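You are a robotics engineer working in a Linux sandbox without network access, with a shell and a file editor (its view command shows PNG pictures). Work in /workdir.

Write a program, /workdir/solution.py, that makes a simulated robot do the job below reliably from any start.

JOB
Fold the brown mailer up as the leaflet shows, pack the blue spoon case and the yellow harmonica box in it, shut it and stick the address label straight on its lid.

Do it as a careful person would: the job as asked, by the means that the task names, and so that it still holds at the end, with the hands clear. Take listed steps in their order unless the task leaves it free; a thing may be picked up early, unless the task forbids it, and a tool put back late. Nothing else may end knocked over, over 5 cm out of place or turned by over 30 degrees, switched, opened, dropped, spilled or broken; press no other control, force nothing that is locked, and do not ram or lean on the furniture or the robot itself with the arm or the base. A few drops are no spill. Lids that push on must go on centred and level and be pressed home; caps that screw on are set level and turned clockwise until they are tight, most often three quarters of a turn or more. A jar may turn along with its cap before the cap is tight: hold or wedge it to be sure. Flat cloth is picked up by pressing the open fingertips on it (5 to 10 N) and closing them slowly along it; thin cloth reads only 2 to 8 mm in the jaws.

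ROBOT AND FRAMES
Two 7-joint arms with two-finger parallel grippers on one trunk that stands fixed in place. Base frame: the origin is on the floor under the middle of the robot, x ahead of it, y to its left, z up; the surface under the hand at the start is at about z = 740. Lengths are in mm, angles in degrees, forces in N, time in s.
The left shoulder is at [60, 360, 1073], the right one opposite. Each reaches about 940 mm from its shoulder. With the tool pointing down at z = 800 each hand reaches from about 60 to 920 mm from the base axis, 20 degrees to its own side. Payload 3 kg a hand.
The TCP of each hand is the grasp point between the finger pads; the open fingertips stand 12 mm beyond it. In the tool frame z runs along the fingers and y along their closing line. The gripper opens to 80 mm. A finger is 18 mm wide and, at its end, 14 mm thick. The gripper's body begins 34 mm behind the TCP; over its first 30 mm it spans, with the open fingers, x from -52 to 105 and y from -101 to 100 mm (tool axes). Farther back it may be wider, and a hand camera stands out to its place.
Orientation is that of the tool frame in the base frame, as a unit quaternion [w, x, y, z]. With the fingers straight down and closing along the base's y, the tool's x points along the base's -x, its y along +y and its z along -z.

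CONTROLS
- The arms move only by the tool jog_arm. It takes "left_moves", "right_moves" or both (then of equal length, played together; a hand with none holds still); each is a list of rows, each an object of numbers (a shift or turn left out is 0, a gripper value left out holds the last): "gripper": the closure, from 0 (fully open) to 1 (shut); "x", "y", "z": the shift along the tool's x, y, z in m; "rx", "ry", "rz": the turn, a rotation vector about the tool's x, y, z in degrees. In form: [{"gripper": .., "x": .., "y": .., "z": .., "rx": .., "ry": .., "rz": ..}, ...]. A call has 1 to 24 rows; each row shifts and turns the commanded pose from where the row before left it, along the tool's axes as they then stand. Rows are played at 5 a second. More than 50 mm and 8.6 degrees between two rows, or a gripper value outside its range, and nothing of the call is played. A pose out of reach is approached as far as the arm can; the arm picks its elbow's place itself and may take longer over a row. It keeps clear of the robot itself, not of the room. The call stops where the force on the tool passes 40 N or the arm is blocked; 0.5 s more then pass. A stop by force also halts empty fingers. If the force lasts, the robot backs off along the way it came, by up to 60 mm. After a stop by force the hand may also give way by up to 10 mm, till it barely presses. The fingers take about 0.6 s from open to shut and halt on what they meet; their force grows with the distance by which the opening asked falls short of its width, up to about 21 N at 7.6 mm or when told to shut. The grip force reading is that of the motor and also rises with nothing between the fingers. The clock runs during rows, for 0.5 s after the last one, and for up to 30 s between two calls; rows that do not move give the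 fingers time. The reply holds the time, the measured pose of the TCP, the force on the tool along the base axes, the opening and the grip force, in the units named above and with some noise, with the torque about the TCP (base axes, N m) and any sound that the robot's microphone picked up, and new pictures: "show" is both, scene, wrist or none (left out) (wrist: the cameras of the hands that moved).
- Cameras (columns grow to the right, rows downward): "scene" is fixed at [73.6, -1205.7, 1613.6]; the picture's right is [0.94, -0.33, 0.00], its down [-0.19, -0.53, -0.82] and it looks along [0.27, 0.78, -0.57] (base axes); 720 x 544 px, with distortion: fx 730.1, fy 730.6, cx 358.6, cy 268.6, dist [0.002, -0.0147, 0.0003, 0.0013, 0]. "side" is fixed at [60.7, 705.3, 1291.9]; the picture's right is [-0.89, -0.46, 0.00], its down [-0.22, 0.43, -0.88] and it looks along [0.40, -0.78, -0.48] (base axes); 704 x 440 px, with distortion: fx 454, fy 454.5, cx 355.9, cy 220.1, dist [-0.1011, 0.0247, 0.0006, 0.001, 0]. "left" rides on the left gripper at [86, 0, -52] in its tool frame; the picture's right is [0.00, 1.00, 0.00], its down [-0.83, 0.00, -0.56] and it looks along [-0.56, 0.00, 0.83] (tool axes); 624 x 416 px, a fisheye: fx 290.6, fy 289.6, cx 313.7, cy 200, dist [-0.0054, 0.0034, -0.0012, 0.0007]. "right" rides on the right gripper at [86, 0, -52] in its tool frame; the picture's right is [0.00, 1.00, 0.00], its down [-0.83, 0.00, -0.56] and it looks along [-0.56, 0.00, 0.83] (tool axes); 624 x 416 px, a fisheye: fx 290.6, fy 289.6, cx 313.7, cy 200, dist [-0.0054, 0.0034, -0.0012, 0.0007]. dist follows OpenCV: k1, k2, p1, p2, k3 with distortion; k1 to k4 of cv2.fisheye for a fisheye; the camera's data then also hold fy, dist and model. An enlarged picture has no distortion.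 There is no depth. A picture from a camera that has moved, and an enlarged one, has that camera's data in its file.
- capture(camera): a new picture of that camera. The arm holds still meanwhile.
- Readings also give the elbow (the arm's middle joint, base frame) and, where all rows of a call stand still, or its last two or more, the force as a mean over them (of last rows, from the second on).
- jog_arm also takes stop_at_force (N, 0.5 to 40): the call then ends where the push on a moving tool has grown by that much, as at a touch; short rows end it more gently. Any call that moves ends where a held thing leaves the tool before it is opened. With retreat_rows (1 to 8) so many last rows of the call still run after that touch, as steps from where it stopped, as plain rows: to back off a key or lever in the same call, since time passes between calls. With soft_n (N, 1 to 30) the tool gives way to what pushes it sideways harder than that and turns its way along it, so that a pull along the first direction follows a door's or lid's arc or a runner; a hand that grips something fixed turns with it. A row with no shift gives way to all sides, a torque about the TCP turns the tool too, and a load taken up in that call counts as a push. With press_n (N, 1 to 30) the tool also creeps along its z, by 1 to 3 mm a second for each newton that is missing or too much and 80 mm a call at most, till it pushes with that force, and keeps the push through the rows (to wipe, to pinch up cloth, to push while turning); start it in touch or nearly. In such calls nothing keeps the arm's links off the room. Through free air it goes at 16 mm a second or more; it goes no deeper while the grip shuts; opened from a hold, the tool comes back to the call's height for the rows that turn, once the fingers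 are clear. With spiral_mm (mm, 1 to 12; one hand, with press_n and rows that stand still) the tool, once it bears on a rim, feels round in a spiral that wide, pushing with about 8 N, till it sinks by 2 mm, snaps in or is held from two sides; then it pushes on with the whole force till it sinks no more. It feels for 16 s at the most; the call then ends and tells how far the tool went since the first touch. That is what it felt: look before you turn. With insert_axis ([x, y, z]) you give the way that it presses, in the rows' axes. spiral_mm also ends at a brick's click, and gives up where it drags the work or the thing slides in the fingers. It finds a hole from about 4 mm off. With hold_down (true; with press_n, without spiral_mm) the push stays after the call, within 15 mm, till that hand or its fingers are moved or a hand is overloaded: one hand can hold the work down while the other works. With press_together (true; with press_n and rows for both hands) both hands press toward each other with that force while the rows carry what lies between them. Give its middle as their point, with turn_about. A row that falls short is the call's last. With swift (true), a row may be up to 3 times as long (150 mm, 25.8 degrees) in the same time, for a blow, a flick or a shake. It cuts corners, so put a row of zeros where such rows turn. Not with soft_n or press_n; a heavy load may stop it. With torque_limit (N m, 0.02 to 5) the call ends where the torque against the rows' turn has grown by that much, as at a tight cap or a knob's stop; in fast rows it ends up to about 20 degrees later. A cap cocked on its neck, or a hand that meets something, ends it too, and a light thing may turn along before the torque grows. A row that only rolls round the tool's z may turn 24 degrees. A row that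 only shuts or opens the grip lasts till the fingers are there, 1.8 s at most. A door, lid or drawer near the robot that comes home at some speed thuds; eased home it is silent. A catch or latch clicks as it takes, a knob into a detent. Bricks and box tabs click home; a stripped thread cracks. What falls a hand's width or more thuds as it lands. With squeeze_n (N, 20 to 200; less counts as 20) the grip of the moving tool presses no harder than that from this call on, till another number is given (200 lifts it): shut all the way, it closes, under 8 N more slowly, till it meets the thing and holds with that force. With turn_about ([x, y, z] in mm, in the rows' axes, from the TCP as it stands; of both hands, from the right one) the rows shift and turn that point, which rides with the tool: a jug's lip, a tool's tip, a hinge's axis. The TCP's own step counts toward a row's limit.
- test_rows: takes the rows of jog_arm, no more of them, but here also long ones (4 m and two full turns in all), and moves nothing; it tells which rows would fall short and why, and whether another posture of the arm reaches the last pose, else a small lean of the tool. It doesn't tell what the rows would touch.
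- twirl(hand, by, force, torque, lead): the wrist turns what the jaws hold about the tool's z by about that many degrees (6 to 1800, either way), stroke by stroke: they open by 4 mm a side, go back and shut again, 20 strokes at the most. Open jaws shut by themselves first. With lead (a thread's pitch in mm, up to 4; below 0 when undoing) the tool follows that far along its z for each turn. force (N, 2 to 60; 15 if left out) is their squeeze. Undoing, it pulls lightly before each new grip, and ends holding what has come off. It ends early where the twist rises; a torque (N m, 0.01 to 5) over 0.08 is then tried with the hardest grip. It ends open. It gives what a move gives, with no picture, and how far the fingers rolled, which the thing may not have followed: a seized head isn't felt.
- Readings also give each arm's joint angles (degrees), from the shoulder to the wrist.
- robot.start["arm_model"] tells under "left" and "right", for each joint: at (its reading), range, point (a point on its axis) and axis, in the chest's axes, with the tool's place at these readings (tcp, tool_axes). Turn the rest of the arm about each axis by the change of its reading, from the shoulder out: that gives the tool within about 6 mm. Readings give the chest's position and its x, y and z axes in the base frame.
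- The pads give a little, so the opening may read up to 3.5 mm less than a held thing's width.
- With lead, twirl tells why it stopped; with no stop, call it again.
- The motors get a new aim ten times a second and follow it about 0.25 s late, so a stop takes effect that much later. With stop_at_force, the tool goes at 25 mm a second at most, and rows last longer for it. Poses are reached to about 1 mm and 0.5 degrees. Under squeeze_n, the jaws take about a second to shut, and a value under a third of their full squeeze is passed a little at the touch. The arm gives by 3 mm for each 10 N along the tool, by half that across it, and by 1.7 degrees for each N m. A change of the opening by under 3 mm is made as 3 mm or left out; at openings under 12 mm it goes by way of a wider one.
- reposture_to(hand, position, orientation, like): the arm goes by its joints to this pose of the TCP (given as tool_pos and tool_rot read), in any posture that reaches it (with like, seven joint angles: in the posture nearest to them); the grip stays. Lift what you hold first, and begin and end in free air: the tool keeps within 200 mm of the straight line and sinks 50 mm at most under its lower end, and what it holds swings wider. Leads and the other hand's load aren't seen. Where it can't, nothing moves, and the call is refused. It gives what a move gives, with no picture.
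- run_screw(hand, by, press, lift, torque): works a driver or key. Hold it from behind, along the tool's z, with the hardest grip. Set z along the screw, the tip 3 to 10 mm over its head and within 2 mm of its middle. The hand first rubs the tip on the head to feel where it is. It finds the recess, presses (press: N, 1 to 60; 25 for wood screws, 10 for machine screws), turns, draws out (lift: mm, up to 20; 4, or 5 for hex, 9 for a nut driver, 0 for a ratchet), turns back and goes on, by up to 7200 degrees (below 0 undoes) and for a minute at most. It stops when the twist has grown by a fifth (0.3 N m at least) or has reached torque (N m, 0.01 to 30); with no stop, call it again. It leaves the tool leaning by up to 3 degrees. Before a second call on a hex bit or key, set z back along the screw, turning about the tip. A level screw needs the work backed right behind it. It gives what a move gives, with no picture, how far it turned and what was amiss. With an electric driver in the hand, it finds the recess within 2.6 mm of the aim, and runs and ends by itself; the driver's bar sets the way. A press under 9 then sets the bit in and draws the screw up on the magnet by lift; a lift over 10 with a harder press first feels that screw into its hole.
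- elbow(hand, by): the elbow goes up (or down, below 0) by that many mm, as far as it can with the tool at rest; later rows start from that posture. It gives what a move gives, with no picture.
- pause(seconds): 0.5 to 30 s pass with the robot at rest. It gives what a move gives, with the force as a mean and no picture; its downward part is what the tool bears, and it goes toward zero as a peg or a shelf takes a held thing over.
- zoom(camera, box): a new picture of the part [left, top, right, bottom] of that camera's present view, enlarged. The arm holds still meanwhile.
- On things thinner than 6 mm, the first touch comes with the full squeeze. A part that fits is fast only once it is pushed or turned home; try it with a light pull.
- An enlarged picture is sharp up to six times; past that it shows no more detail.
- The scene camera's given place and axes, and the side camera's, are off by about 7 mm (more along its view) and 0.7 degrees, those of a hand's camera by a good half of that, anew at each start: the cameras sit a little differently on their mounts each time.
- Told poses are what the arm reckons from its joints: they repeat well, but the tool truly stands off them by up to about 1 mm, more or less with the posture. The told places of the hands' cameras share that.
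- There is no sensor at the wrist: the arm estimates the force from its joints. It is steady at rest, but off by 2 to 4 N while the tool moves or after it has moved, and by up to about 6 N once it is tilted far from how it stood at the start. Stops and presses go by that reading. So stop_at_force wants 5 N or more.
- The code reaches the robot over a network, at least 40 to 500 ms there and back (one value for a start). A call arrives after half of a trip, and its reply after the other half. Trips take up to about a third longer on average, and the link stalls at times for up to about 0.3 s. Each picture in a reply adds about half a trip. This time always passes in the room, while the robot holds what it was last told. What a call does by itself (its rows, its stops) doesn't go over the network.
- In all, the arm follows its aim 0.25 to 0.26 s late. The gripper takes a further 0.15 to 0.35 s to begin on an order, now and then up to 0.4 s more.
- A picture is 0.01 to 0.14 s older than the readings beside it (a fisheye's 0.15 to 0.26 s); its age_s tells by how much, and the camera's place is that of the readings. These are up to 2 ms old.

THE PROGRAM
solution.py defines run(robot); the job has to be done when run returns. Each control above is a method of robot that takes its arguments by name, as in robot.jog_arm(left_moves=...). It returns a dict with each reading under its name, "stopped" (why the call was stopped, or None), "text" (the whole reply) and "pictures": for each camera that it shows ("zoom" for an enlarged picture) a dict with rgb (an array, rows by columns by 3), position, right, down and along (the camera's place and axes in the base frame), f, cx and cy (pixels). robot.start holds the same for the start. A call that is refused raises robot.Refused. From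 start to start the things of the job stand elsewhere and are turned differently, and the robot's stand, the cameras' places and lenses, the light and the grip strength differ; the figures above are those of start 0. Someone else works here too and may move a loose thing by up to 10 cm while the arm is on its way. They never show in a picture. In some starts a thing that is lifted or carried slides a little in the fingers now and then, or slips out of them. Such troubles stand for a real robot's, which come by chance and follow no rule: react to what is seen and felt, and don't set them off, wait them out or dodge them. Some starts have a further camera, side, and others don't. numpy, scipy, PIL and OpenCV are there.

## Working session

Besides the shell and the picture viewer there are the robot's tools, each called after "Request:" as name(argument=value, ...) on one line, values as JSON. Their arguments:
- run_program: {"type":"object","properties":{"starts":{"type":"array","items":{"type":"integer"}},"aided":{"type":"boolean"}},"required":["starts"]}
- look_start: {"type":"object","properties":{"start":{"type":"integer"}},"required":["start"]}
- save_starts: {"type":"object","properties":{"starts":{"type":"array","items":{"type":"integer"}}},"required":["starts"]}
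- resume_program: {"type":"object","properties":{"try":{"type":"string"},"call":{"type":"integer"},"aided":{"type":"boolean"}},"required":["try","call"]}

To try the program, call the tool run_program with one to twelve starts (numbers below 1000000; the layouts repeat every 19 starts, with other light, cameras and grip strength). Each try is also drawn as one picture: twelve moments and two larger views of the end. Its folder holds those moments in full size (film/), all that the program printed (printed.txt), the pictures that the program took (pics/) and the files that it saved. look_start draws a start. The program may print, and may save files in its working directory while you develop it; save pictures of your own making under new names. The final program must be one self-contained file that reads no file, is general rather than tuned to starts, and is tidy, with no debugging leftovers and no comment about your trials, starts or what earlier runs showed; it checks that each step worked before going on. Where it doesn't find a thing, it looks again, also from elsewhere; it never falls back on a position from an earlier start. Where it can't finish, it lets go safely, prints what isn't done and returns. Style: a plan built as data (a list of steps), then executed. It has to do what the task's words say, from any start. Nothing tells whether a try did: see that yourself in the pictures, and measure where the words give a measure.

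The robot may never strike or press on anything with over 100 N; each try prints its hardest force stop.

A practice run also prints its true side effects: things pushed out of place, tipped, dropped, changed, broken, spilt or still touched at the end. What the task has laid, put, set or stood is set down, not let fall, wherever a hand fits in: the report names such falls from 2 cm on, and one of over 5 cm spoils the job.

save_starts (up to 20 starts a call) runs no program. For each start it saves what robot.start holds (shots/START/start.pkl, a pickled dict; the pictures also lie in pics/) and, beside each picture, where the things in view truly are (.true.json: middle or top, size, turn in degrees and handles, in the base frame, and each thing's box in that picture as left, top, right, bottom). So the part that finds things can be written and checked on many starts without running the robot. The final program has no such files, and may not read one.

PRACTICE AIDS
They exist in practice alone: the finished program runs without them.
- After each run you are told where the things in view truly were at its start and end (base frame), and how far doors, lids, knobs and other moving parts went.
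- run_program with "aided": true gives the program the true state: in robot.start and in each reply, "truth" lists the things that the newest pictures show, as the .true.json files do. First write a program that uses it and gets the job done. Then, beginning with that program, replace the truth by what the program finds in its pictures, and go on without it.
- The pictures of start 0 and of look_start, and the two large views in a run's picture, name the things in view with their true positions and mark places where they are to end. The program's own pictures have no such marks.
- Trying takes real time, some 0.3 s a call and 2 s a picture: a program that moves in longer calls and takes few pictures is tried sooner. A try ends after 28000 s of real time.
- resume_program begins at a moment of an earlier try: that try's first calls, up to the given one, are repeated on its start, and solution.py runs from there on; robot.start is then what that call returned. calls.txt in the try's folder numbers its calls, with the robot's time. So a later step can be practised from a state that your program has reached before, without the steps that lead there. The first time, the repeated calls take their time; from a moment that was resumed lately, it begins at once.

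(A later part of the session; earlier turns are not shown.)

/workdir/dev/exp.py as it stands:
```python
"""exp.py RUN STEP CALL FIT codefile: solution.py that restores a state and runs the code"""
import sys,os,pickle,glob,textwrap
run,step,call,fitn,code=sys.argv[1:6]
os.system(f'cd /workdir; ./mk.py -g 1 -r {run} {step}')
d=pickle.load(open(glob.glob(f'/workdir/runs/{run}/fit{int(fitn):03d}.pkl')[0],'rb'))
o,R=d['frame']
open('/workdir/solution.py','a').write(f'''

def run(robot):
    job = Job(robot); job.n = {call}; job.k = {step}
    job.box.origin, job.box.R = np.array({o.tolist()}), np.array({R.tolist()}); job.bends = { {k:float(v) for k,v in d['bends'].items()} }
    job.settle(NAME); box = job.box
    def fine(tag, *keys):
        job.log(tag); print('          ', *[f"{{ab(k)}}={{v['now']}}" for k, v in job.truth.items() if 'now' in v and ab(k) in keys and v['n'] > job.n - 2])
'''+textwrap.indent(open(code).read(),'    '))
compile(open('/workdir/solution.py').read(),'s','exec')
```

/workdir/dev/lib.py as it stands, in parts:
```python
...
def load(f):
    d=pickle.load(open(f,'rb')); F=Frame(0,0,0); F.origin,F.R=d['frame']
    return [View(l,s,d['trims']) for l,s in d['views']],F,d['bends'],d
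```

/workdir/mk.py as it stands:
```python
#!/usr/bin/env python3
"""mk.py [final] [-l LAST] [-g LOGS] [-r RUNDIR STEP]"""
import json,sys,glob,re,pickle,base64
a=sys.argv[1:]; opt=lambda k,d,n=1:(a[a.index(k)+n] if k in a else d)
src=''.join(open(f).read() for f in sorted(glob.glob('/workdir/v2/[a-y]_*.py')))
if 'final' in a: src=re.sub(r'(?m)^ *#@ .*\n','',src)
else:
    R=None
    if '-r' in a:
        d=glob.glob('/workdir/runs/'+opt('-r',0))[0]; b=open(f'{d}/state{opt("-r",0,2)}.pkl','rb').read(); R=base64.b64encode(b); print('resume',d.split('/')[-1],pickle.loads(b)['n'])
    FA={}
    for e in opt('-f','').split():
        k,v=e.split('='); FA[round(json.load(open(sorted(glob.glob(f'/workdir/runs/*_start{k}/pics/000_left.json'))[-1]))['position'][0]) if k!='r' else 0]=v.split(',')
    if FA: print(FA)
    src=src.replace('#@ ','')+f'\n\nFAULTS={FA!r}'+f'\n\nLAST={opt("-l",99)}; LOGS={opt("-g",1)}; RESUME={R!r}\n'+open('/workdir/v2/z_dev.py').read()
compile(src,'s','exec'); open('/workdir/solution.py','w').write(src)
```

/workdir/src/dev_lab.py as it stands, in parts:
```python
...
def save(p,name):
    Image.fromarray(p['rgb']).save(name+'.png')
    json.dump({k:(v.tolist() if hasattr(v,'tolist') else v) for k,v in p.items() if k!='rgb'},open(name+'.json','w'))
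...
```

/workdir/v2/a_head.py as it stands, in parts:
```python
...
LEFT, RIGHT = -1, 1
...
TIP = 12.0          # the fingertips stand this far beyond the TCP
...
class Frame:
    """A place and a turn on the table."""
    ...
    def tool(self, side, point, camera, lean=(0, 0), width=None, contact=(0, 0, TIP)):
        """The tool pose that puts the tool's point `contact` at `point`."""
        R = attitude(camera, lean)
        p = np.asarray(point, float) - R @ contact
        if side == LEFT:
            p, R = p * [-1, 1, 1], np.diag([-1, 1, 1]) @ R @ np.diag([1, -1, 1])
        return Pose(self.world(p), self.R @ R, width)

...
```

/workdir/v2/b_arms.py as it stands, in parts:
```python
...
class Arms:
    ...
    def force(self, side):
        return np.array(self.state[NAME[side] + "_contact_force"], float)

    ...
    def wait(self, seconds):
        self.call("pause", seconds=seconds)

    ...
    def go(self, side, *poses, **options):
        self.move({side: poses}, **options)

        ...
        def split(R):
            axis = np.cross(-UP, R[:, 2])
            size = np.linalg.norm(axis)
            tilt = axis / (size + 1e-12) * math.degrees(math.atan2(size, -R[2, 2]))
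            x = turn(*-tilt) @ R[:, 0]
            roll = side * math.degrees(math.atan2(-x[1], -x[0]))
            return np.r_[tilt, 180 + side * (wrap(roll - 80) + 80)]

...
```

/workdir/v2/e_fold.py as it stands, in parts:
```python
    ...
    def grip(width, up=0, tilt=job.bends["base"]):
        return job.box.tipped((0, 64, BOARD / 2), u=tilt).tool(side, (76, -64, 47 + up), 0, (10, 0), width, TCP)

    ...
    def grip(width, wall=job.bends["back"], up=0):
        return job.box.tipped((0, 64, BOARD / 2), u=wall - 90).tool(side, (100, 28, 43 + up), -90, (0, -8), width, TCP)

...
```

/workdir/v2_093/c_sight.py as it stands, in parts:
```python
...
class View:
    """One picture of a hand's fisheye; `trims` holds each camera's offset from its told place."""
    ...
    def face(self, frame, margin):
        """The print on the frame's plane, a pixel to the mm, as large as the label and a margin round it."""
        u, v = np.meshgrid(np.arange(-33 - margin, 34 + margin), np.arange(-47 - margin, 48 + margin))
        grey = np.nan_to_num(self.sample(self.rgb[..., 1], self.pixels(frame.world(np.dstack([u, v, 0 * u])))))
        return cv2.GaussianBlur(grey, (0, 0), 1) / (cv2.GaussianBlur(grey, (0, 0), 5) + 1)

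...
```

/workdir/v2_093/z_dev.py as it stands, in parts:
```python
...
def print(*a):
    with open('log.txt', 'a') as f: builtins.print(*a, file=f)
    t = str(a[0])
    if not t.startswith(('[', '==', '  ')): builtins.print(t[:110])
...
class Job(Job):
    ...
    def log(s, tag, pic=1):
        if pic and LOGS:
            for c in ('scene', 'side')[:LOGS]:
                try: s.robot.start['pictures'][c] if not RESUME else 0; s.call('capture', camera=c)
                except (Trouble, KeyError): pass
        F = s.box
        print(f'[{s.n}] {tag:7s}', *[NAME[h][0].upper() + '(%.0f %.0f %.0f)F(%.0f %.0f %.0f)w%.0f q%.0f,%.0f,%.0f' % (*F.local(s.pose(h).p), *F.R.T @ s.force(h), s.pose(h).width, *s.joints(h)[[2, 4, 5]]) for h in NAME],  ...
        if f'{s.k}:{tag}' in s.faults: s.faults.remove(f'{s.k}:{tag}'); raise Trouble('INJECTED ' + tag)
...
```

```bash
cd /workdir/runs; sed 's/ q[-0-9,]*//g' 096_start82/log.txt | awk '/^== 15 /{f=1} /^== 19 /{f=0} f' | cut -c1-190
```

```text
== 15 crease the tuck flap (call 343, 689 s) 
[351] look    sup 0.67/0.67 moved(-2 -2|0.8) lid~-67 tuck~58 | box(-0 1 1|0|0) 
[359] tuck    L(-101 -44 77)F(-2 0 8)w0 R(54 177 147)F(1 1 2)w3 box(-0 1 1|0|0) tuck=69
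[361] 100     L(-101 -43 77)F(-3 1 7)w0 R(53 11 202)F(2 2 1)w3 box(-0 1 2|-1|0) lid=8 tuck=51
[369] look    sup 0.78/0.77 moved(-1 -0|0.1) lid~-21 tuck~59 | box(1 1 1|0|0) lid=-21 tuck=57
== 16 shut the lid (call 369, 733 s) 
[373] 44      L(-101 -43 77)F(-1 -0 7)w0 R(13 -16 148)F(-1 -1 3)w80 box(1 1 1|0|0) lid=43 tuck=63
[375] folded  L(-101 -43 77)F(-1 -0 -1)w0 R(12 -9 133)F(2 -3 2)w46 box(-1 17 1|0|0) lid=51 tuck=82
[379] stop    L(-30 84 47)F(2 6 -2)w80 R(12 -22 118)F(1 -4 4)w47 box(-1 6 1|0|0) lid=57 tuck=104
[380] 75      L(-30 84 47)F(1 6 -0)w80 R(12 -36 84)F(2 -6 2)w43 box(-2 5 1|0|0) lid=77 tuck=109
[382] sprung  L(-29 81 46)F(1 1 -1)w80 R(11 -35 92)F(-1 -1 2)w0 box(-2 1 1|0|0) lid=88 tuck=92
[384] pressed L(-29 81 46)F(1 1 -1)w80 R(12 -36 71)F(-1 -2 5)w0 box(-2 1 1|0|0) lid=92 tuck=88
[390] look    sup 0.80/0.80 moved(-2 1|0.3) lid~85 tuck~78 | box(-1 -0 1|-0|0) 
== 17 lay the label on the lid (call 390, 785 s) 
[395] look    sup 0.72/0.72 moved(0 -1|-0.5) | box(-1 1 1|0|0) 
      the label at [ 463.9 -417.6  815. ] supports 0.98 0.58
[398] the label off (0.6 0.9 0.0|-0.2) tilt 0
[402] pinch   L(-140 10 242)F(-2 1 -2)w80 R(457 -13 94)F(3 0 -0)w0 box(-1 1 1|0|0) 
[404] peeled  L(-140 10 242)F(-0 0 -1)w80 R(444 -14 179)F(0 -0 -1)w0 box(-1 1 1|0|0) 
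[409] look    sup 0.72/0.72 moved(1 -1|0.2) | box(-2 1 1|0|0) 
      face 0.55 [  2 -17] -1.0
[413] the label off (1.0 0.1 -0.7|0.2) tilt 61
[416] over    L(15 121 147)F(-1 -0 -1)w26 R(23 -18 127)F(-0 -1 -2)w0 box(-2 1 1|0|0) 
[417] laid    L(16 120 146)F(1 -1 -1)w26 R(40 -19 93)F(-0 -0 0)w0 box(-2 1 1|0|0) 
[417] the label off (-4.2 17.6 16.0|1.2) tilt 23
[423] away    L(17 37 76)F(2 -2 7)w26 R(47 -47 91)F(0 1 -0)w9 box(0 1 1|1|0) 
[423] the label off (-2.0 14.7 1.0|2.2) tilt 4
[428] look    sup 0.75/0.72 moved(1 1|1.3) | box(-1 0 1|-0|0) 
      on lid 0.97 [-2.2 13.7 -0.7] 0.9
== 18 press it on (call 428, 860 s) 
      on lid 0.97 [-2.2 13.7 -0.7] 0.9
[446] look    sup 0.77/0.75 moved(-1 2|0.4) lid~85 tuck~78 | box(-1 -1 1|-0|0) 
      on lid 0.98 [-2.1 12.5 -0.5] 0.4
[446] the label off (-2.7 12.1 -1.0|0.5) tilt 2
The mailer is folded, packed, shut and labelled.
```

```bash
cd /workdir/runs; for d in 089_start* 093_start* 096_start*; do echo "$d $(grep -A1 -h ' face ' $d/log.txt | tr '\n' ' ' | cut -c1-160)"; done; ls 096_start82 | tr '\n' ' ' | cut -c1-900; ls 096_start82/pics | tr '\n' ' ' | tail -c 700
```

```text
089_start50 
089_start51 
089_start52 
089_start53 
089_start54 
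089_start55       face 0.69 [ 2 -1] -1.0 [432] the label off (1.9 -0.6 -0.3|-3.3) tilt 61 
089_start56 
089_start62 
089_start65       face 0.73 [4 0] 0.0 [432] the label off (3.8 -0.0 0.3|-1.3) tilt 61 
089_start68       face 0.73 [-2  2] 0.0 [445] the label off (-0.7 2.9 0.3|-0.8) tilt 61 
093_start69       face 0.75 [1 2] -1.0 [395] the label off (0.7 0.6 -0.3|-1.4) tilt 61 
093_start70       face 0.72 [2 0] 0.0 [423] the label off (2.4 0.7 -1.3|-0.3) tilt 61 
093_start71       face 0.81 [-1  0] 0.0 [418] the label off (-0.7 0.5 0.2|0.2) tilt 61 
093_start72       face 0.73 [-1 -1] -1.0 [398] the label off (-0.9 -0.8 0.7|-2.7) tilt 61 
093_start73       face 0.75 [-1  0] -1.0 [436] the label off (-0.6 -0.1 -0.0|-1.3) tilt 61 
093_start74       face 0.78 [-2 -1] -1.0 [421] the label off (-2.2 -1.1 0.9|-1.8) tilt 61 
093_start75       face 0.72 [0 0] 0.0 [395] the label off (0.3 0.7 0.5|-1.6) tilt 61 
093_start76 
093_start77       face 0.76 [ 3 -1] -2.0 [490] the label off (3.2 -0.7 -0.7|-4.6) tilt 61 
093_start78 
093_start79       face 0.76 [0 1] 0.0 [420] the label off (1.3 0.5 0.7|-0.4) tilt 61 
093_start80       face 0.59 [ 0 -3] 0.0 [424] the label off (-0.1 -3.0 -0.9|-0.0) tilt 61 
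096_start81       face 0.79 [-1  0] 0.0 [400] the label off (-2.1 -1.1 1.4|-0.2) tilt 61 
096_start82       face 0.55 [  2 -17] -1.0 [413] the label off (1.0 0.1 -0.7|0.2) tilt 61 
096_start83       face 0.72 [3 0] 0.0 [420] the label off (1.9 -0.1 -0.3|-0.5) tilt 61 
096_start84       face 0.84 [-3  0] -1.0 [428] the label off (-2.7 -0.6 -0.3|-3.4) tilt 61 
096_start85       face 0.82 [0 0] -1.0 [409] the label off (0.0 -0.8 1.0|-2.3) tilt 61 
096_start86       face 0.81 [-1 -3] 1.0 [409] the label off (-0.6 -3.0 -0.0|1.0) tilt 61 
096_start87       face 0.75 [-1  0] -1.0 [438] the label off (-0.2 1.0 -0.7|-1.5) tilt 61 
096_start88       face 0.70 [2 1] 0.0 [396] the label off (1.9 0.6 -0.3|0.9) tilt 61 
096_start89       face 0.80 [0 1] -1.0 [423] the label off (1.1 0.6 -0.9|-2.4) tilt 61 
096_start90       face 0.81 [3 2] -2.0 [399] the label off (2.5 2.5 0.6|-4.8) tilt 61 
096_start91       face 0.75 [0 1] 0.0 [400] the label off (0.2 0.9 0.7|-0.1) tilt 61 
096_start92 
calls.txt film film.png fit015.pkl fit015l.jpg fit015r.jpg fit021.pkl fit021l.jpg fit021r.jpg fit037.pkl fit037l.jpg fit037r.jpg fit067.pkl fit067l.jpg fit067r.jpg fit076.pkl fit076r.jpg fit090.pkl fit090r.jpg fit110.pkl fit110l.jpg fit110r.jpg fit118.pkl fit118r.jpg fit131.pkl fit131r.jpg fit141.pkl fit141l.jpg fit154.pkl fit154l.jpg fit157.pkl fit157l.jpg fit167.pkl fit167r.jpg fit170.pkl fit170r.jpg fit199.pkl fit199r.jpg fit210.pkl fit210l.jpg fit213.pkl fit213l.jpg fit235.pkl fit235l.jpg fit240.pkl fit240l.jpg fit264.pkl fit264l.jpg fit264r.jpg fit284.pkl fit284l.jpg fit284r.jpg fit289.pkl fit289l.jpg fit289r.jpg fit296.pkl fit296l.jpg fit299.pkl fit299l.jpg fit310.pkl fit310l.jpg fit314.pkl fit314l.jpg fit319.pkl fit319l.jpg fit322.pkl fit322l.jpg fit329.pkl fit329l.jpg fit332.pkl fit332l.jpg fit343.pkl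 fit343l.jpg fit351.pkl fit351l.jpg fit351r.jpg fit369.pkl fit369r.jpg fit390.pk
.png 308_right.json 308_right.png 328_left.json 328_left.png 329_right.json 329_right.png 334_left.json 334_left.png 335_right.json 335_right.png 342_left.json 342_left.png 345_left.json 345_left.png 361_left.json 361_left.png 369_left.json 369_left.png 377_left.json 377_left.png 380_left.json 380_left.png 399_left.json 399_left.png 400_right.json 400_right.png 419_right.json 419_right.png 440_left.json 440_left.png 441_right.json 441_right.png 445_left.json 445_left.png 446_right.json 446_right.png 449_right.json 449_right.png 461_left.json 461_left.png 465_left.json 465_left.png 480_left.json 480_left.png 481_right.json 481_right.png 498_left.json 498_left.png 499_right.json 499_right.png 
```

```bash
cd /workdir; cat dev/mont.py; ls runs/096_start82/fit41*; python3 - <<'E'
import pickle,sys,numpy as np,cv2
from PIL import Image
src=''.join(open(f'/workdir/v2/{f}').read() for f in ('a_head.py','c_sight.py'))
exec(src)
ims=[]
for run,n in (('096_start82',413),('096_start81',400),('093_start80',424)):
    d=pickle.load(open(f'runs/{run}/fit{n}.pkl','rb')); st=pickle.load(open(f'runs/{run}/state18.pkl','rb'))
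    v=View(*d['views'][0],d['trims']); F=Frame(0,0,0); F.origin,F.R=d['frame']
    a=v.face(F,25); b=cv2.copyMakeBorder(st['face'],28,28,28,28,cv2.BORDER_CONSTANT,value=1)
    sc=cv2.matchTemplate(a,st['face'],cv2.TM_CCOEFF_NORMED)
    print(run,np.round(sc.max(1)[::2],2))
    ims.append(np.hstack([a,b]))
im=np.hstack(ims); Image.fromarray(np.uint8(np.clip((im-0.5)*300,0,255))).resize((im.shape[1]*2,im.shape[0]*2)).save('/tmp/v.png')
E
```

```text
import os; os.path.exists("/tmp/v.png") and os.remove("/tmp/v.png")
import sys,cv2,numpy as np
def mont(files,out,cols=2,w=700,label=True):
    ims=[]
    for f in files:
        im=cv2.imread(f)
        if im is None: continue
        h=int(im.shape[0]*w/im.shape[1]); im=cv2.resize(im,(w,h),interpolation=cv2.INTER_AREA if w<im.shape[1] else cv2.INTER_CUBIC)
        if label:
            t=f.split('/')[-1][:-4]; cv2.putText(im,t,(4,16),0,.55,(0,0,0),3); cv2.putText(im,t,(4,16),0,.55,(0,255,255),1)
        ims.append(im)
    rows=[]
    for i in range(0,len(ims),cols):
        r=ims[i:i+cols]; H=max(x.shape[0] for x in r); row=np.zeros((H,w*cols,3),np.uint8)
        for j,x in enumerate(r): row[:x.shape[0],j*w:(j+1)*w]=x
        rows.append(row)
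    cv2.imwrite(out,np.vstack(rows))
if __name__=='__main__':
    mont(sys.argv[3:],'/tmp/v.png',int(sys.argv[1]),int(sys.argv[2]))
runs/096_start82/fit413.pkl
runs/096_start82/fit413l.jpg
runs/096_start82/fit417.pkl
runs/096_start82/fit417l.jpg
096_start82 [ 0.06  0.09  0.17  0.28  0.37  0.5   0.55  0.44  0.28  0.09 -0.11 -0.21
 -0.23 -0.14  0.06  0.17  0.22  0.25  0.26  0.25  0.19  0.09  0.   -0.04
 -0.03 -0.    0.03  0.04  0.04]
096_start81 [ 0.    0.06  0.11  0.15  0.11 -0.03 -0.12 -0.02  0.14  0.16  0.07 -0.03
 -0.05  0.36  0.79  0.55  0.03 -0.05  0.01  0.06  0.1   0.05  0.01  0.04
  0.09  0.13  0.13  0.1   0.09]
093_start80 [ 0.26  0.31  0.23  0.1   0.03 -0.03 -0.06 -0.08 -0.1  -0.08  0.06  0.32
  0.54  0.55  0.29 -0.04 -0.06  0.05  0.23  0.24  0.04 -0.07 -0.03  0.1
  0.29  0.26  0.09  0.01  0.01]
```

View /tmp/v.png

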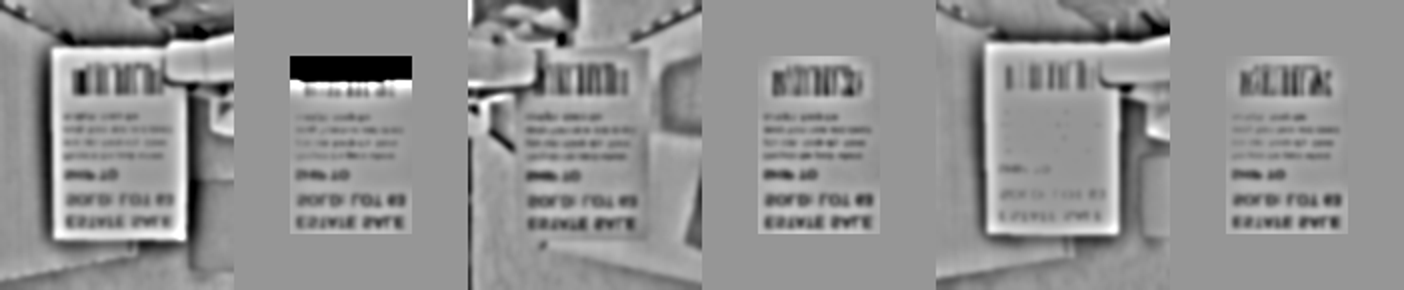

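```bash
cd /workdir/runs; python3 - <<'E'
import glob,re
for d in sorted(glob.glob('093_start*')+glob.glob('096_start*')):
    L=open(d+'/log.txt').read().split('\n'); k=0; out={7:[],8:[]}; st={}
    for l in L:
        m=re.match(r'== (\d+)',l)
        if m: k=int(m.group(1))
        if '|' in l or 'L(' in l:
            for a,b in re.findall(r'(\w+)=(-?\d+)',l): st[a]=b
        if k in (7,8):
            m=re.match(r'\[\d+\] (z\d+|shut)\s+L\((.*?)\)F\((.*?)\)w(\d+).*R\((.*?)\)F\((.*?)\)w(\d+)',l)
            if m:
                F=m.group(6 if k==7 else 3).split(); w=m.group(7 if k==7 else 4); s='r' if k==7 else 'l'
                out[k].append(f"[f{st.get('fron')} b{st.get('back')} t{st.get(s+'top')} i{st.get(s+'inne')} w{w}]" if m.group(1)=='shut' else F[2])
            if 'click' in l and 'TEXT' in l: out[k].append('!')
    print(d[-2:],' '.join(out[7])[:95].ljust(60),'|',' '.join(out[8])[:80])
E
```

```text
69 [f90 b91 t69 i109 w10] ! 12                                  | [f90 b91 t71 i109 w9] 22 29 !
70 [f86 b90 t72 i102 w13] ! 22                                  | [f89 b90 t71 i104 w12] ! 17
71 [f90 b90 t71 i103 w13] 19 [f90 b90 t70 i110 w10] 19 ! 24     | [f90 b90 t74 i98 w14] 23 [f90 b90 t69 i109 w10] 16 ! 26
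72 [f87 b90 t76 i95 w15] 22 [f87 b90 t70 i108 w11] 16 ! 21      | [f90 b90 t73 i100 w14] ! 18
73 [f87 b91 t67 i113 w9] ! 20                                   | [f90 b91 t71 i109 w9] ! 19
74 [f85 b91 t71 i109 w9] 21 ! 27                                | [f88 b91 t71 i109 w9] ! 24
75 [f86 b91 t72 i102 w13] 19 ! 23                               | [f89 b91 t70 i108 w10] 23 ! 22
76                                                              | 
77 [f85 b91 t73 i100 w14] 22 [f85 b91 t69 i110 w10] 17 ! 25     | [f88 b91 t70 i108 w10] ! 17
78 [f86 b90 t68 i112 w9] 24 ! 28                                | [f89 b90 t76 i104 w9] 19 ! 27
79 [f87 b90 t71 i110 w9] 24 30 !                                | [f90 b90 t76 i104 w9] 23 ! 32
80 [f86 b91 t74 i99 w14] 20 [f86 b91 t70 i110 w10] 13 ! 19      | [f89 b91 t74 i98 w14] 25 [f89 b91 t71 i109 w9] 17 ! 21
81 [f86 b91 t70 i111 w9] 24 29 !                                | [f90 b91 t71 i109 w9] 26 28 33 !
82 [f87 b90 t70 i107 w11] 21 23 29 [f87 b90 t69 i111 w9] 21 27 29 ! 32 | [f90 b90 t77 i103 w9] 26 ! 28
83 [f90 b90 t73 i107 w9] 24 ! 30                                | [f90 b90 t71 i110 w9] 23 28 ! 29
84 [f90 b90 t78 i102 w9] ! 24                                   | [f90 b90 t70 i110 w9] ! 19
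85 [f90 b91 t71 i109 w9] 26 ! 27                                | [f90 b91 t72 i108 w9] 22 27 30 !
86 [f86 b91 t73 i100 w14] 23 [f86 b91 t69 i110 w10] 15 ! 23     | [f89 b91 t77 i104 w9] ! 26
87 [f86 b90 t79 i101 w10] ! 21                                  | [f89 b90 t73 i100 w14] ! 18
88 [f84 b91 t70 i110 w9] 20 ! 27                                | [f88 b91 t76 i104 w9] 20 ! 32
89 [f87 b90 t68 i112 w9] ! 19                                   | [f90 b90 t69 i109 w10] ! 14
90 [f87 b91 t70 i109 w10] 23 ! 26                               | [f90 b91 t70 i108 w10] ! 22
91 [f90 b90 t72 i108 w9] ! 20                                   | [f90 b90 t70 i109 w10] ! 21
92 [f86 b91 t72 i102 w13] 14 22 30 [f86 b91 t70 i111 w10] 14 21 29 32 [f86 b91 t69 i111 w10] 17 26 | 
```

```bash
cd /workdir/runs; sed 's/ q[-0-9,]*//g' 096_start88/log.txt | awk '/^== 7 /{f=1} /^== 9 /{f=0} f' | cut -c1-200; cat /tmp/x.py
```

```text
== 7 fold the right side (call 153, 290 s) 
      site [520.   0.] blocked 0
      via [518.  -48.2] -90 [519.  -24.1] [520.   0.] cost 13 instead of 13
[158] look    sup 0.69/0.66 moved(-0 -0|0.1) back~49 | box(-1 0 2|-0|0) 
[162] righted L(-100 23 39)F(-1 1 1)w3 R(76 -64 46)F(1 -0 -1)w3 box(0 0 2|-0|0) back=91
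[168] look    sup 0.60/0.60 moved(1 -0|-0.0) back~90 | box(-0 0 2|-0|0) fron=84
[171] look    sup 0.52/0.52 moved(-9 2|0.8) | box(1 0 3|0|24) lwall=24
      rolls 90 23/90:0.19 15/91:-0.48 5/87:-0.73 23/89:0.20 23/67:-0.24 23/56:-0.42
[173] rolled  L(-117 23 37)F(-2 -1 4)w3 R(255 -30 100)F(0 1 -1)w0 box(-8 3 43|2|24) 
[177] astride L(-101 23 39)F(-2 2 4)w3 R(93 -30 60)F(1 2 3)w57 box(-3 -3 1|-2|0) lwall=10 rtop=74 rinne=12 rwall=90
[178] 240     L(-101 23 39)F(-1 1 4)w3 R(88 -30 30)F(-2 2 1)w36 box(-2 -3 1|-2|0) rtop=98 rinne=52
[179] 250     L(-100 23 39)F(1 0 3)w3 R(91 -30 30)F(-4 1 -1)w26 box(-0 -2 1|-1|0) rinne=60
[181] shut    L(-100 23 39)F(1 -2 3)w3 R(99 -30 35)F(-2 0 -4)w9 box(-0 -2 2|-1|0) rtop=70 rinne=110
[182] z12     L(-100 23 39)F(1 -0 2)w3 R(99 -30 33)F(2 -5 20)w9 box(-1 -2 1|-1|0) rtop=74 rinne=106
  TEXT[183] heard: click, click
[183] z8      L(-100 23 39)F(1 0 2)w3 R(99 -30 32)F(4 -7 27)w9 box(-1 -1 1|-1|0) rtop=80 rinne=100
[185] seated  L(-101 23 39)F(0 0 2)w3 R(99 -30 28)F(-1 -3 15)w16 box(-1 -1 1|-0|0) rtop=89 rinne=91
[192] look    sup 0.51/0.50 moved(-4 -3|-1.0) lid~-2 | box(2 3 1|1|0) fron=88
      shows right wall 0.63 of 2712
== 8 fold the left side (call 192, 361 s) 
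[196] pinch   L(-97 25 39)F(0 -1 3)w3 R(76 -63 47)F(-2 2 -0)w3 box(3 2 2|-0|0) 
[202] look    sup 0.56/0.56 moved(6 0|-0.2) | box(-2 0 2|0|0) 
[205] look    sup 0.62/0.25 moved(5 0|-0.3) | box(1 -1 2|0|24) 
      rolls 90 23/90:0.23 15/90:-0.39 5/90:-0.73
[207] rolled  L(-256 -29 101)F(-0 1 -0)w0 R(93 -64 56)F(2 -0 0)w3 box(7 -0 43|0|24) 
[211] astride L(-93 -29 61)F(-3 0 2)w57 R(71 -64 47)F(-2 -0 3)w3 box(-2 -1 2|0|0) linne=10 ltop=75 lwall=90
  TEXT[212] stopped in row 13 (left hand): the held thing left the tool; the commanded pose is now the measured one
[213] 240     L(-89 -28 31)F(-2 2 3)w35 R(72 -64 47)F(-1 1 -1)w3 box(-1 0 1|0|0) linne=47 ltop=99
[214] 250     L(-93 -29 30)F(-0 0 2)w26 R(71 -64 47)F(-2 -0 0)w3 box(-2 -1 2|0|0) linne=59
[217] shut    L(-101 -29 34)F(-2 2 -3)w9 R(72 -64 48)F(2 -0 2)w3 box(-1 0 2|0|0) linne=104 ltop=76
[218] z12     L(-101 -28 33)F(-8 -5 20)w9 R(72 -64 47)F(4 1 1)w3 box(-0 1 2|0|0) linne=102 ltop=78
  TEXT[219] heard: click, click
[219] z9      L(-101 -28 33)F(-10 -8 32)w9 R(72 -64 47)F(3 2 -1)w3 box(-0 1 2|0|0) linne=100 ltop=80
[221] seated  L(-99 -29 28)F(-2 -3 15)w16 R(72 -64 48)F(-1 2 -0)w3 box(-1 0 1|0|0) linne=91 ltop=89
[228] look    sup 0.63/0.63 moved(-0 -0|0.3) lid~-2 | box(-1 -0 2|-0|0) 
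      shows left wall 0.87 of 2921
side=RIGHT; K=('rtop','rinne','rwall','fron','back','rfear','rbear')
def jaws(*way): return [box.tool(side,(u,-29,z),-90,(lean,0),w,(0,w/2,TIP)) for u,z,lean,w in way]
def at(z,w,v=-29,u=101.5): return box.tool(side,(u,v,z),-90,width=w)
job.aim[side]=jaws((97.5,24,2,4))[0]
job.go(side,*jaws((97.5,17,0,4)),step=1); fine('z17',*K)
job.holds[LEFT]='ear'; job.box=box.at(2,2); release(job,LEFT); fine('free',*K)
take_front(job,LEFT); fine('front',*K)
for z in (15,13,11,9,7):
    job.go(side,*jaws((97.5,z,0,None or 4)),step=1); fine(f'z{z}',*K)
    if job.clicks or np.linalg.norm(job.force(side))>31: break
```

```bash
cd /workdir/runs; sed 's/ q[-0-9,]*//g' 096_start92/log.txt | awk '/^== 7 /{f=1} /FAILED/{f=0} f' | cut -c1-150 | tail -n +9; for r in 097 098 099; do echo $r; sed 's/ q[-0-9,]*//g' ${r}_start92/log.txt | cut -c1-130 | paste - - | sed 's/\t */ /' | cut -c1-210; done
```

```text
[179] rolled  L(-116 24 37)F(1 0 2)w3 R(256 -29 101)F(1 -0 1)w0 box(-5 5 43|2|23) 
[183] astride L(-99 24 39)F(-0 -0 4)w3 R(94 -29 62)F(2 2 2)w57 box(3 3 1|0|0) rtop=73 rinne=12 rwall=90 lwall=10
[184] 240     L(-100 25 39)F(-3 1 4)w3 R(88 -30 31)F(1 -2 2)w35 box(1 3 1|0|0) rtop=99 rinne=49
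[185] 250     L(-100 24 38)F(-1 1 2)w3 R(93 -29 30)F(0 -1 0)w26 box(2 3 2|0|0) rinne=59
[188] shut    L(-100 24 38)F(-2 1 4)w3 R(100 -29 36)F(1 1 -0)w13 box(3 3 3|0|1) rtop=72 rinne=102
[189] z12     L(-100 24 38)F(-1 0 5)w3 R(100 -29 30)F(6 -2 14)w10 box(2 3 1|0|0) rtop=70 rinne=109
[190] z8      L(-100 24 38)F(-1 1 4)w3 R(100 -28 30)F(8 -3 22)w10 box(2 3 1|0|0) 
[191] z5      L(-100 24 38)F(-1 2 4)w3 R(100 -28 30)F(9 -7 30)w10 box(1 3 1|0|0) 
[194] shut    L(-100 24 38)F(-2 -1 4)w3 R(101 -29 35)F(2 0 -3)w10 box(2 2 3|-1|1) rinne=111
[195] z12     L(-100 24 38)F(-2 0 4)w3 R(101 -29 30)F(5 -4 14)w9 box(1 2 1|-1|0) 
[196] z8      L(-100 24 38)F(-2 1 3)w3 R(101 -29 30)F(8 -5 21)w9 box(1 2 1|0|0) 
[197] z5      L(-100 24 38)F(-2 1 3)w3 R(101 -28 30)F(10 -9 29)w9 box(1 2 1|0|0) 
[198] z4      L(-100 24 38)F(-2 1 3)w3 R(101 -28 30)F(10 -9 32)w9 box(1 2 1|0|0) rtop=70 rinne=110
[201] shut    L(-100 24 38)F(-0 -3 3)w3 R(101 -29 35)F(1 -1 -1)w10 box(2 2 4|-1|1) rtop=69 rinne=111
[202] z12     L(-100 24 38)F(-1 -1 1)w3 R(101 -29 30)F(6 -5 17)w9 box(2 2 1|0|0) 
[203] z8      L(-100 24 38)F(-2 -1 1)w3 R(101 -29 30)F(7 -8 26)w9 box(2 2 1|0|0) 
[204] z6      L(-100 24 38)F(-2 -1 1)w3 R(101 -29 30)F(8 -8 28)w9 box(1 2 1|0|0) rtop=70 rinne=109
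[205] z5      L(-100 24 38)F(-3 -0 1)w3 R(101 -29 30)F(9 -9 31)w10 box(1 2 1|0|0) 
[208] shut    L(-99 24 38)F(0 -3 3)w3 R(101 -29 35)F(0 1 -1)w10 box(2 2 3|-1|1) rtop=69 rinne=111
[209] z12     L(-100 24 38)F(1 -2 2)w3 R(101 -29 30)F(4 -3 16)w9 box(2 2 1|-1|0) 
[210] z8      L(-100 24 38)F(0 -1 2)w3 R(101 -28 29)F(6 -6 26)w9 box(2 2 1|-1|0) rtop=70
[211] z6      L(-100 24 38)F(1 -1 2)w3 R(101 -28 29)F(6 -7 30)w9 box(2 2 1|-1|0) rinne=110
[214] shut    L(-99 24 38)F(-2 -1 4)w3 R(101 -29 35)F(0 -1 -2)w10 box(3 2 3|-1|1) rtop=69 rinne=111
[215] z12     L(-99 24 38)F(-1 -1 4)w3 R(101 -28 30)F(5 -2 16)w9 box(2 2 1|-1|0) 
[216] z8      L(-99 24 38)F(-1 -1 3)w3 R(101 -28 30)F(5 -4 25)w9 box(2 2 1|-1|0) 
[217] z6      L(-99 24 38)F(-1 -0 3)w3 R(101 -28 30)F(6 -6 30)w9 box(2 2 1|-1|0) rtop=70 rinne=110
[220] shut    L(-99 24 38)F(1 -1 4)w3 R(102 -29 35)F(-0 -0 -0)w10 box(3 2 3|-1|1) rtop=69 rinne=111
[221] z12     L(-99 24 38)F(1 -0 3)w3 R(101 -28 30)F(3 -4 18)w9 box(2 2 1|0|0) 
[222] z8      L(-99 24 38)F(1 0 3)w3 R(101 -28 30)F(6 -4 25)w9 box(2 2 1|0|0) 
[223] z6      L(-99 24 38)F(1 0 3)w3 R(101 -28 29)F(7 -7 30)w9 box(2 2 1|0|0) rtop=70 rinne=110
fold the right side: the tabs of the right side do not click home
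   at ['fold_first_side:1099', 'fold_side:1073', 'require:42']
097
[189] start   L(-100 24 39)F(-2 1 4)w3 R(100 -29 36)F(1 1 -0)w13 box(3 3 3|0|1) rtop=72 rinne=102 rwall=89 lwall=10 rbear=89.6 rtop=71.8 rinne=101.7 rwall=89.4 rfear=89.5
   grip 15.7 [191] z12     L(-100 24 39)F(-2 2 4)w3 R(101 -29 30)F(7 -4 12)w10 box(2 3 1|0|0) rtop=69 rinne=109
           rbear=89.6 rtop=69.3 rinne=109.3 rwall=89.9 rfear=89.6 [193] z9      L(-100 24 39)F(-2 2 5)w3 R(101 -29 30)F(8 -6 20)w10 box(2 3 1|0|0) 
           rbear=89.6 rtop=69.3 rinne=109.4 rwall=89.9 rfear=89.6 [196] w8      L(-100 24 39)F(-2 1 3)w3 R(102 -29 30)F(1 -0 -1)w9 box(2 2 1|0|0) rinne=110
           rbear=89.6 rtop=69.5 rinne=110.5 rwall=90.0 rfear=89.6 grip 6.7
[199] w12     L(-99 24 39)F(-1 0 4)w3 R(101 -29 30)F(0 0 -1)w12 box(2 2 1|0|0) rinne=107 rbear=89.6 rtop=69.6 rinne=107.4 rwall=89.8 rfear=89.6
   grip 0.6 [202] w4      L(-99 24 39)F(-1 -0 2)w3 R(102 -29 30)F(2 -1 -1)w9 box(2 2 2|0|0) rinne=111
           rbear=89.6 rtop=69.3 rinne=110.7 rwall=90.0 rfear=89.6 grip 9.2
[205] w15     L(-99 24 39)F(-1 -0 3)w3 R(101 -29 30)F(0 1 -1)w16 box(2 2 1|0|0) rinne=106 rbear=89.6 rtop=70.0 rinne=105.5 rwall=89.6 rfear=89.6
   grip 0.3 [208] w4      L(-99 24 39)F(-1 -1 4)w3 R(102 -29 30)F(2 0 -1)w9 box(2 2 1|0|0) rinne=110
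           rbear=89.6 rtop=69.9 rinne=110.2 rwall=90.0 rfear=89.6 grip 10.0
098
[190] z12     L(-100 24 39)F(-1 0 5)w3 R(101 -29 30)F(6 -2 14)w10 box(2 3 1|0|0) rtop=70 rinne=109 rwall=90 lwall=10 fron=86 rtop=69.5 rinne=108.7 rwall=89.9 rfear=89.6 fron=86.3
[193] w15     L(-99 24 39)F(-1 -1 6)w3 R(101 -29 31)F(-0 1 -1)w16 box(2 2 1|0|0)  rtop=69.6 rinne=108.1 rwall=89.8 rfear=89.6 fron=86.3
[195] z13     L(-100 24 39)F(-1 -0 4)w3 R(101 -28 30)F(1 -4 11)w16 box(2 3 1|0|0) rinne=108 rtop=70.0 rinne=107.6 rwall=89.8 rfear=89.6 fron=86.3
[197] z10     L(-100 24 39)F(0 1 3)w3 R(101 -28 30)F(3 -6 18)w16 box(2 3 1|0|0)  rtop=70.2 rinne=107.3 rwall=89.7 rfear=89.6 fron=86.3
[199] z8      L(-100 24 39)F(-2 -0 4)w3 R(101 -28 30)F(4 -5 20)w16 box(2 3 1|0|0) rtop=70 rtop=70.4 rinne=107.2 rwall=89.7 rfear=89.6 fron=86.3
[202] w12     L(-99 24 38)F(1 -2 4)w3 R(102 -29 31)F(-2 1 -1)w12 box(3 3 2|0|0)  rtop=69.6 rinne=107.9 rwall=89.8 rfear=89.6 fron=86.3
[204] z13     L(-99 24 38)F(1 -2 4)w3 R(102 -29 30)F(3 -2 11)w12 box(3 3 1|0|0)  rtop=69.8 rinne=107.7 rwall=89.8 rfear=89.6 fron=86.3
[206] z10     L(-99 24 38)F(1 -0 3)w3 R(101 -28 30)F(5 -4 19)w12 box(2 3 1|0|0)  rtop=70.2 rinne=107.2 rwall=89.8 rfear=89.6 fron=86.3
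[208] z8      L(-99 24 38)F(0 -0 4)w3 R(101 -28 29)F(7 -5 24)w12 box(2 3 1|0|0)  rtop=70.3 rinne=107.0 rwall=89.8 rfear=89.6 fron=86.3
[211] w8      L(-100 24 38)F(-1 -2 4)w3 R(101 -29 31)F(1 1 0)w9 box(2 3 2|0|0) rtop=69 rinne=111 rtop=69.3 rinne=110.7 rwall=90.0 rfear=89.6 fron=86.3
[213] z13     L(-100 24 38)F(-0 0 3)w3 R(101 -29 30)F(3 -4 14)w9 box(2 3 1|0|0)  rtop=69.4 rinne=110.6 rwall=90.0 rfear=89.6 fron=86.3
[215] z10     L(-100 24 38)F(-1 -0 4)w3 R(101 -29 30)F(4 -6 21)w9 box(2 3 1|0|0)  rtop=69.5 rinne=110.5 rwall=90.0 rfear=89.6 fron=86.3
[217] z8      L(-100 24 38)F(-1 -0 4)w3 R(101 -29 30)F(5 -8 26)w9 box(2 3 1|0|0)  rtop=69.9 rinne=110.1 rwall=90.0 rfear=89.6 fron=86.3
[220] w0      L(-100 24 38)F(-1 -2 4)w3 R(101 -29 30)F(1 1 0)w9 box(2 2 2|0|0)  rtop=69.7 rinne=110.4 rwall=90.0 rfear=89.6 fron=86.3
[222] z13     L(-100 24 38)F(-1 -1 3)w3 R(101 -28 30)F(3 -2 9)w9 box(2 3 1|0|0)  rtop=69.7 rinne=110.4 rwall=90.0 rfear=89.6 fron=86.3
[224] z10     L(-100 24 38)F(-1 -1 2)w3 R(101 -29 30)F(5 -6 20)w9 box(2 3 1|0|0)  rtop=69.7 rinne=110.4 rwall=90.0 rfear=89.6 fron=86.3
[226] z8      L(-100 24 38)F(-1 -0 2)w3 R(101 -28 30)F(6 -7 23)w9 box(2 3 1|0|0)  rtop=69.7 rinne=110.3 rwall=90.0 rfear=89.6 fron=86.3
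099
[190] z17     L(-100 24 38)F(-2 2 5)w3 R(101 -29 33)F(6 -1 10)w9 box(1 3 1|0|0) rtop=70 rinne=110 rwall=90 lwall=10 fron=86 rtop=69.5 rinne=110.5 rwall=90.0 rfear=89.6 fron=86.3
[194] free    L(-201 -30 142)F(1 -1 2)w40 R(98 -31 33)F(4 -0 9)w9 box(-2 2 1|0|0) back=84 back=83.5 rtop=69.7 rinne=110.3 rwall=90.0 rfear=89.6 fron=86.3
[198] pinch   L(-76 -64 47)F(-0 2 1)w3 R(97 -31 33)F(3 0 9)w9 box(-3 1 2|0|0) fron=89 [199] front   L(-76 -64 47)F(-0 2 1)w3 R(97 -31 33)F(3 0 9)w9 box(-3 1 2|0|0) 
           back=83.5 rtop=70.2 rinne=109.9 rwall=90.0 rfear=89.6 fron=89.4 [201] z15     L(-76 -64 47)F(0 2 1)w3 R(97 -31 33)F(2 -2 12)w9 box(-3 1 2|0|0) 
           back=83.5 rtop=70.3 rinne=109.8 rwall=90.0 rfear=89.6 fron=89.4 [203] z13     L(-76 -64 47)F(0 2 0)w3 R(97 -31 33)F(3 -3 16)w9 box(-3 1 2|0|0) rtop=70 rinne=110
           back=83.5 rtop=70.5 rinne=109.6 rwall=90.0 rfear=89.6 fron=89.4 [205] z11     L(-76 -64 47)F(0 2 1)w3 R(97 -31 33)F(4 -5 21)w9 box(-3 1 2|0|0) rtop=72 rinne=108
           back=83.6 rtop=72.3 rinne=107.9 rwall=90.0 rfear=89.6 fron=89.4 [207] z9      L(-76 -64 47)F(1 2 1)w3 R(97 -30 31)F(4 -6 23)w9 box(-3 1 2|0|0) rtop=79 rinne=101
           back=83.8 rtop=79.1 rinne=101.3 rwall=90.0 rfear=89.6 fron=89.4 TEXT[208] heard: click, click
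[209] z7      L(-76 -64 47)F(0 2 0)w3 R(97 -30 30)F(3 -5 24)w9 box(-3 1 2|0|0) rtop=80 back=86.0 rtop=80.0 rinne=100.4 rwall=90.0 rfear=89.6 fron=89.4
```

```bash
cd /workdir; cat > /tmp/x.py <<'E'
side=RIGHT; K=('rtop','rinne','rwall')
def jaws(*way): return [box.tool(side,(u,-29,z),-90,(lean,0),w,(0,w/2,TIP)) for u,z,lean,w in way]
def astride(z,w): return box.tool(side,(100,-29,z),-90,width=w)
job.aim[side]=jaws((97.5,24,2,4))[0]
job.go(side,*jaws((97.5,12,0,4)),step=1); fine('z12',*K)
for top in (28,):
    job.go(side,astride(17,16)); job.go(side,astride(top,16)); fine('open',*K)
    job.grip(side,4); job.wait(.5); fine('shut',*K)
    z=top-6
    while not job.clicks and z>1 and job.force(side)[2]<29:
        job.go(side,astride(z,4),step=1); fine(f'z{z:.0f}',*K)
        z -= np.clip((32 - job.force(side)[2]) / 3.3, 1, 2)
E
python3 dev/exp.py 096_start92 7 188 174 /tmp/x.py
```

```text
resume 096_start92 159
```

Request:
resume_program(try="096_start92", call=188, aided=true)

```text
start 92: the program ran to its end; ended at 374 s after 28 calls; force stops 0; side effects: sold box left back ear is still touched; sold box right side is still touched; sold box right inner is still touched; sold box right roll is still touched; picture: runs/100_start92/film.png
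truly, at the start (base frame, mm): brown mailer middle [353.0, -74.0, 741.0], turned -79.0 degrees; blue spoon case middle [505.0, 298.0, 756.0], turned -72.0 degrees; brown mailer inside top [357.0, -74.0, 743.0], turned -79.0 degrees; yellow harmonica box middle [590.0, 320.0, 757.0], turned -79.0 degrees; address label middle [396.0, -412.0, 815.0], turned -74.0 degrees; sold tray middle [548.0, 309.0, 745.0], turned -75.0 degrees; brown mailer right lid wing middle [558.0, -151.0, 741.0], turned to 0.0 degrees (shut 90.0, open 0.0); brown mailer right back ear middle [467.0, -183.0, 741.0], turned to 0.0 degrees (shut 90.0, open 0.0); brown mailer left lid wing middle [515.0, 72.0, 741.0], turned to 0.0 degrees (shut 90.0, open 0.0); brown mailer lid middle [535.0, -40.0, 741.0], turned to 0.0 degrees (shut 90.0, open 0.0); brown mailer tuck flap middle [622.0, -23.0, 741.0], turned to -0.0 degrees (shut 90.0, open 0.0); brown mailer left back ear middle [419.0, 69.0, 741.0], turned to 0.0 degrees (shut 90.0, open 0.0); label feeder middle [430.0, -402.0, 777.0], turned -74.0 degrees; brown mailer back wall middle [445.0, -57.0, 741.0], turned to -0.0 degrees (shut 90.0, open 0.0); mailer leaflet middle [882.0, -64.0, 873.0], turned -92.0 degrees; brown mailer right wall top middle [384.0, -237.0, 741.0], turned to 0.0 degrees (shut 90.0, open 0.0)
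truly, at the end (base frame, mm): brown mailer middle [522.0, -20.0, 741.0], turned -89.0 degrees; blue spoon case middle [505.0, 298.0, 756.0], turned -72.0 degrees; brown mailer inside top [526.0, -20.0, 743.0], turned -89.0 degrees; yellow harmonica box middle [590.0, 320.0, 757.0], turned -79.0 degrees; address label middle [396.0, -412.0, 815.0], turned -74.0 degrees; brown mailer right front ear middle [486.0, -120.0, 771.0], turned to 89.6 degrees (shut 90.0, open 0.0); brown mailer left back ear middle [556.0, 80.0, 769.0], turned to 90.1 degrees (shut 90.0, open 0.0); brown mailer right outer wall middle [524.0, -123.0, 771.0], turned to 89.9 degrees (shut 90.0, open 0.0); brown mailer right inner wall middle [524.0, -117.0, 774.0], turned to 109.5 degrees (shut 90.0, open 0.0); brown mailer right wall top middle [524.0, -120.0, 802.0], turned to 70.5 degrees (shut 90.0, open 0.0); brown mailer left outer wall middle [521.0, 113.0, 746.0], turned to 9.6 degrees (shut 90.0, open 0.0); brown mailer left front ear middle [484.0, 80.0, 772.0], turned to 88.8 degrees (shut 90.0, open 0.0); brown mailer left wall top middle [521.0, 145.0, 752.0], turned to 0.4 degrees (shut 90.0, open 0.0); brown mailer left lid wing middle [584.0, 95.0, 865.0], turned to -1.4 degrees (shut 90.0, open 0.0); brown mailer left inner wall middle [520.0, 177.0, 758.0], turned to 0.1 degrees (shut 90.0, open 0.0); brown mailer front wall middle [457.0, -20.0, 771.0], turned to 86.3 degrees (shut 90.0, open 0.0)
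truly, parts that move: brown mailer right lid wing turns from 90 (shut) to 0 (open) degrees: 0 at the start, 0 to 0 on the way, 0 at the end; brown mailer right back ear turns from 90 (shut) to 0 (open) degrees: 0 at the start, 0 to 0 on the way, 0 at the end; brown mailer left lid wing turns from 90 (shut) to 0 (open) degrees: 0 at the start, -1.5 to 0 on the way, -1.4 at the end; brown mailer lid turns from 90 (shut) to 0 (open) degrees: 0 at the start, 0 to 0 on the way, 0 at the end; brown mailer tuck flap turns from 90 (shut) to 0 (open) degrees: -0 at the start, -0 to -0 on the way, -0 at the end; brown mailer left back ear turns from 90 (shut) to 0 (open) degrees: 0 at the start, 0 to 90.2 on the way, 90.1 at the end; brown mailer back wall turns from 90 (shut) to 0 (open) degrees: -0 at the start, -0 to -0 on the way, -0 at the end; brown mailer right wall top turns from 90 (shut) to 0 (open) degrees: 0 at the start, 0 to 71.9 on the way, 70.5 at the end
```

```bash
cd /workdir/runs; cat > /workdir/dev/x.sh <<'E'
cd /workdir/runs; d=$(ls -d 1*_start* | tail -1); echo $d; sed 's/ q[-0-9,]*//g; s/L([^)]*)F([^)]*)w[0-9]* //' $d/log.txt | awk '/^     /{printf " |%s", $0; next}{printf "\n%s", $0}' | sed 's/| */| /' | cut -c1-190; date
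E
sh /workdir/dev/x.sh
```

```text
100_start92

[190] z12     R(101 -29 30)F(6 -2 13)w10 box(2 3 1| 0|0) rtop=70 rinne=109 rwall=90 lwall=10 fron=86 |           rtop=69.5 rinne=108.7 rwall=89.9
[193] open    R(100 -30 40)F(2 0 -0)w16 box(2 2 1| 0|0)  |           rtop=69.6 rinne=108.6 rwall=89.8
[196] shut    R(101 -30 40)F(4 -1 0)w9 box(1 2 1| 0|0) rinne=111 |           rtop=69.4 rinne=110.6 rwall=90.0
[198] z22     R(101 -29 38)F(5 -3 11)w9 box(1 2 1| 0|0)  |           rtop=69.5 rinne=110.5 rwall=90.0
[200] z20     R(101 -29 36)F(4 -1 11)w9 box(1 2 1| 0|0)  |           rtop=69.5 rinne=110.5 rwall=90.0
[202] z18     R(100 -29 34)F(5 -1 10)w9 box(1 2 1| 0|0)  |           rtop=69.5 rinne=110.5 rwall=90.0
[204] z16     R(101 -29 33)F(6 -0 11)w9 box(1 2 1| 0|0)  |           rtop=69.6 rinne=110.5 rwall=90.0
[206] z14     R(100 -29 32)F(5 -1 11)w9 box(1 2 1| 0|0)  |           rtop=69.6 rinne=110.4 rwall=90.0
[208] z12     R(100 -28 30)F(3 0 12)w9 box(1 2 1| 0|0)  |           rtop=69.6 rinne=110.4 rwall=90.0
[210] z10     R(100 -28 30)F(4 -2 16)w9 box(1 2 1| 0|0)  |           rtop=69.6 rinne=110.4 rwall=90.0
[212] z8      R(100 -28 30)F(5 -3 22)w9 box(1 2 1| 0|0)  |           rtop=69.7 rinne=110.3 rwall=90.0
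[214] z6      R(100 -28 30)F(6 -5 27)w9 box(1 2 1| 0|0)  |           rtop=70.1 rinne=110.0 rwall=89.9
[216] z4      R(100 -28 30)F(7 -7 32)w9 box(1 2 1| 0|0) rtop=70 rinne=110 |           rtop=70.5 rinne=109.5 rwall=89.9
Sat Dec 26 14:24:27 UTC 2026
```

```bash
cd /workdir; cat > /tmp/x.py <<'E'
side=RIGHT; K=('rtop','rinne','rwall')
def jaws(*way): return [box.tool(side,(u,-29,z),-90,(lean,0),w,(0,w/2,TIP)) for u,z,lean,w in way]
def astride(z,w): return box.tool(side,(100,-29,z),-90,width=w)
def g(): print('      grip', job.state['right_grasp_force'])
job.aim[side]=jaws((97.5,24,2,4))[0]
job.go(side,*jaws((97.5,12,0,4)),step=1); fine('z12',*K); g()
job.go(side,astride(17,16)); job.go(side,astride(19,4),step=.5); job.wait(.5); fine('shut',*K); g()
job.go(side,astride(11,4),step=1); fine('z11',*K); g()
job.go(side,astride(10,13),step=.2); fine('O10',*K); g()
for z in (8,6,4.5):
    if job.clicks or job.force(side)[2]>29: break
    job.go(side,astride(z,13),step=1); fine(f'O{z}',*K)
if not job.clicks:
    top=28
    job.go(side,astride(17,16)); job.go(side,astride(top,16)); fine('open',*K)
    job.grip(side,0); job.wait(.5); fine('shut',*K); g()
    z=top-6
    while not job.clicks and z>1 and job.force(side)[2]<29:
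        job.go(side,astride(z,0),step=1); fine(f'z{z:.0f}',*K)
        z -= np.clip((32 - job.force(side)[2]) / 3.3, 1, 2)
E
python3 dev/exp.py 096_start92 7 188 174 /tmp/x.py
```

```text
resume 096_start92 159
```

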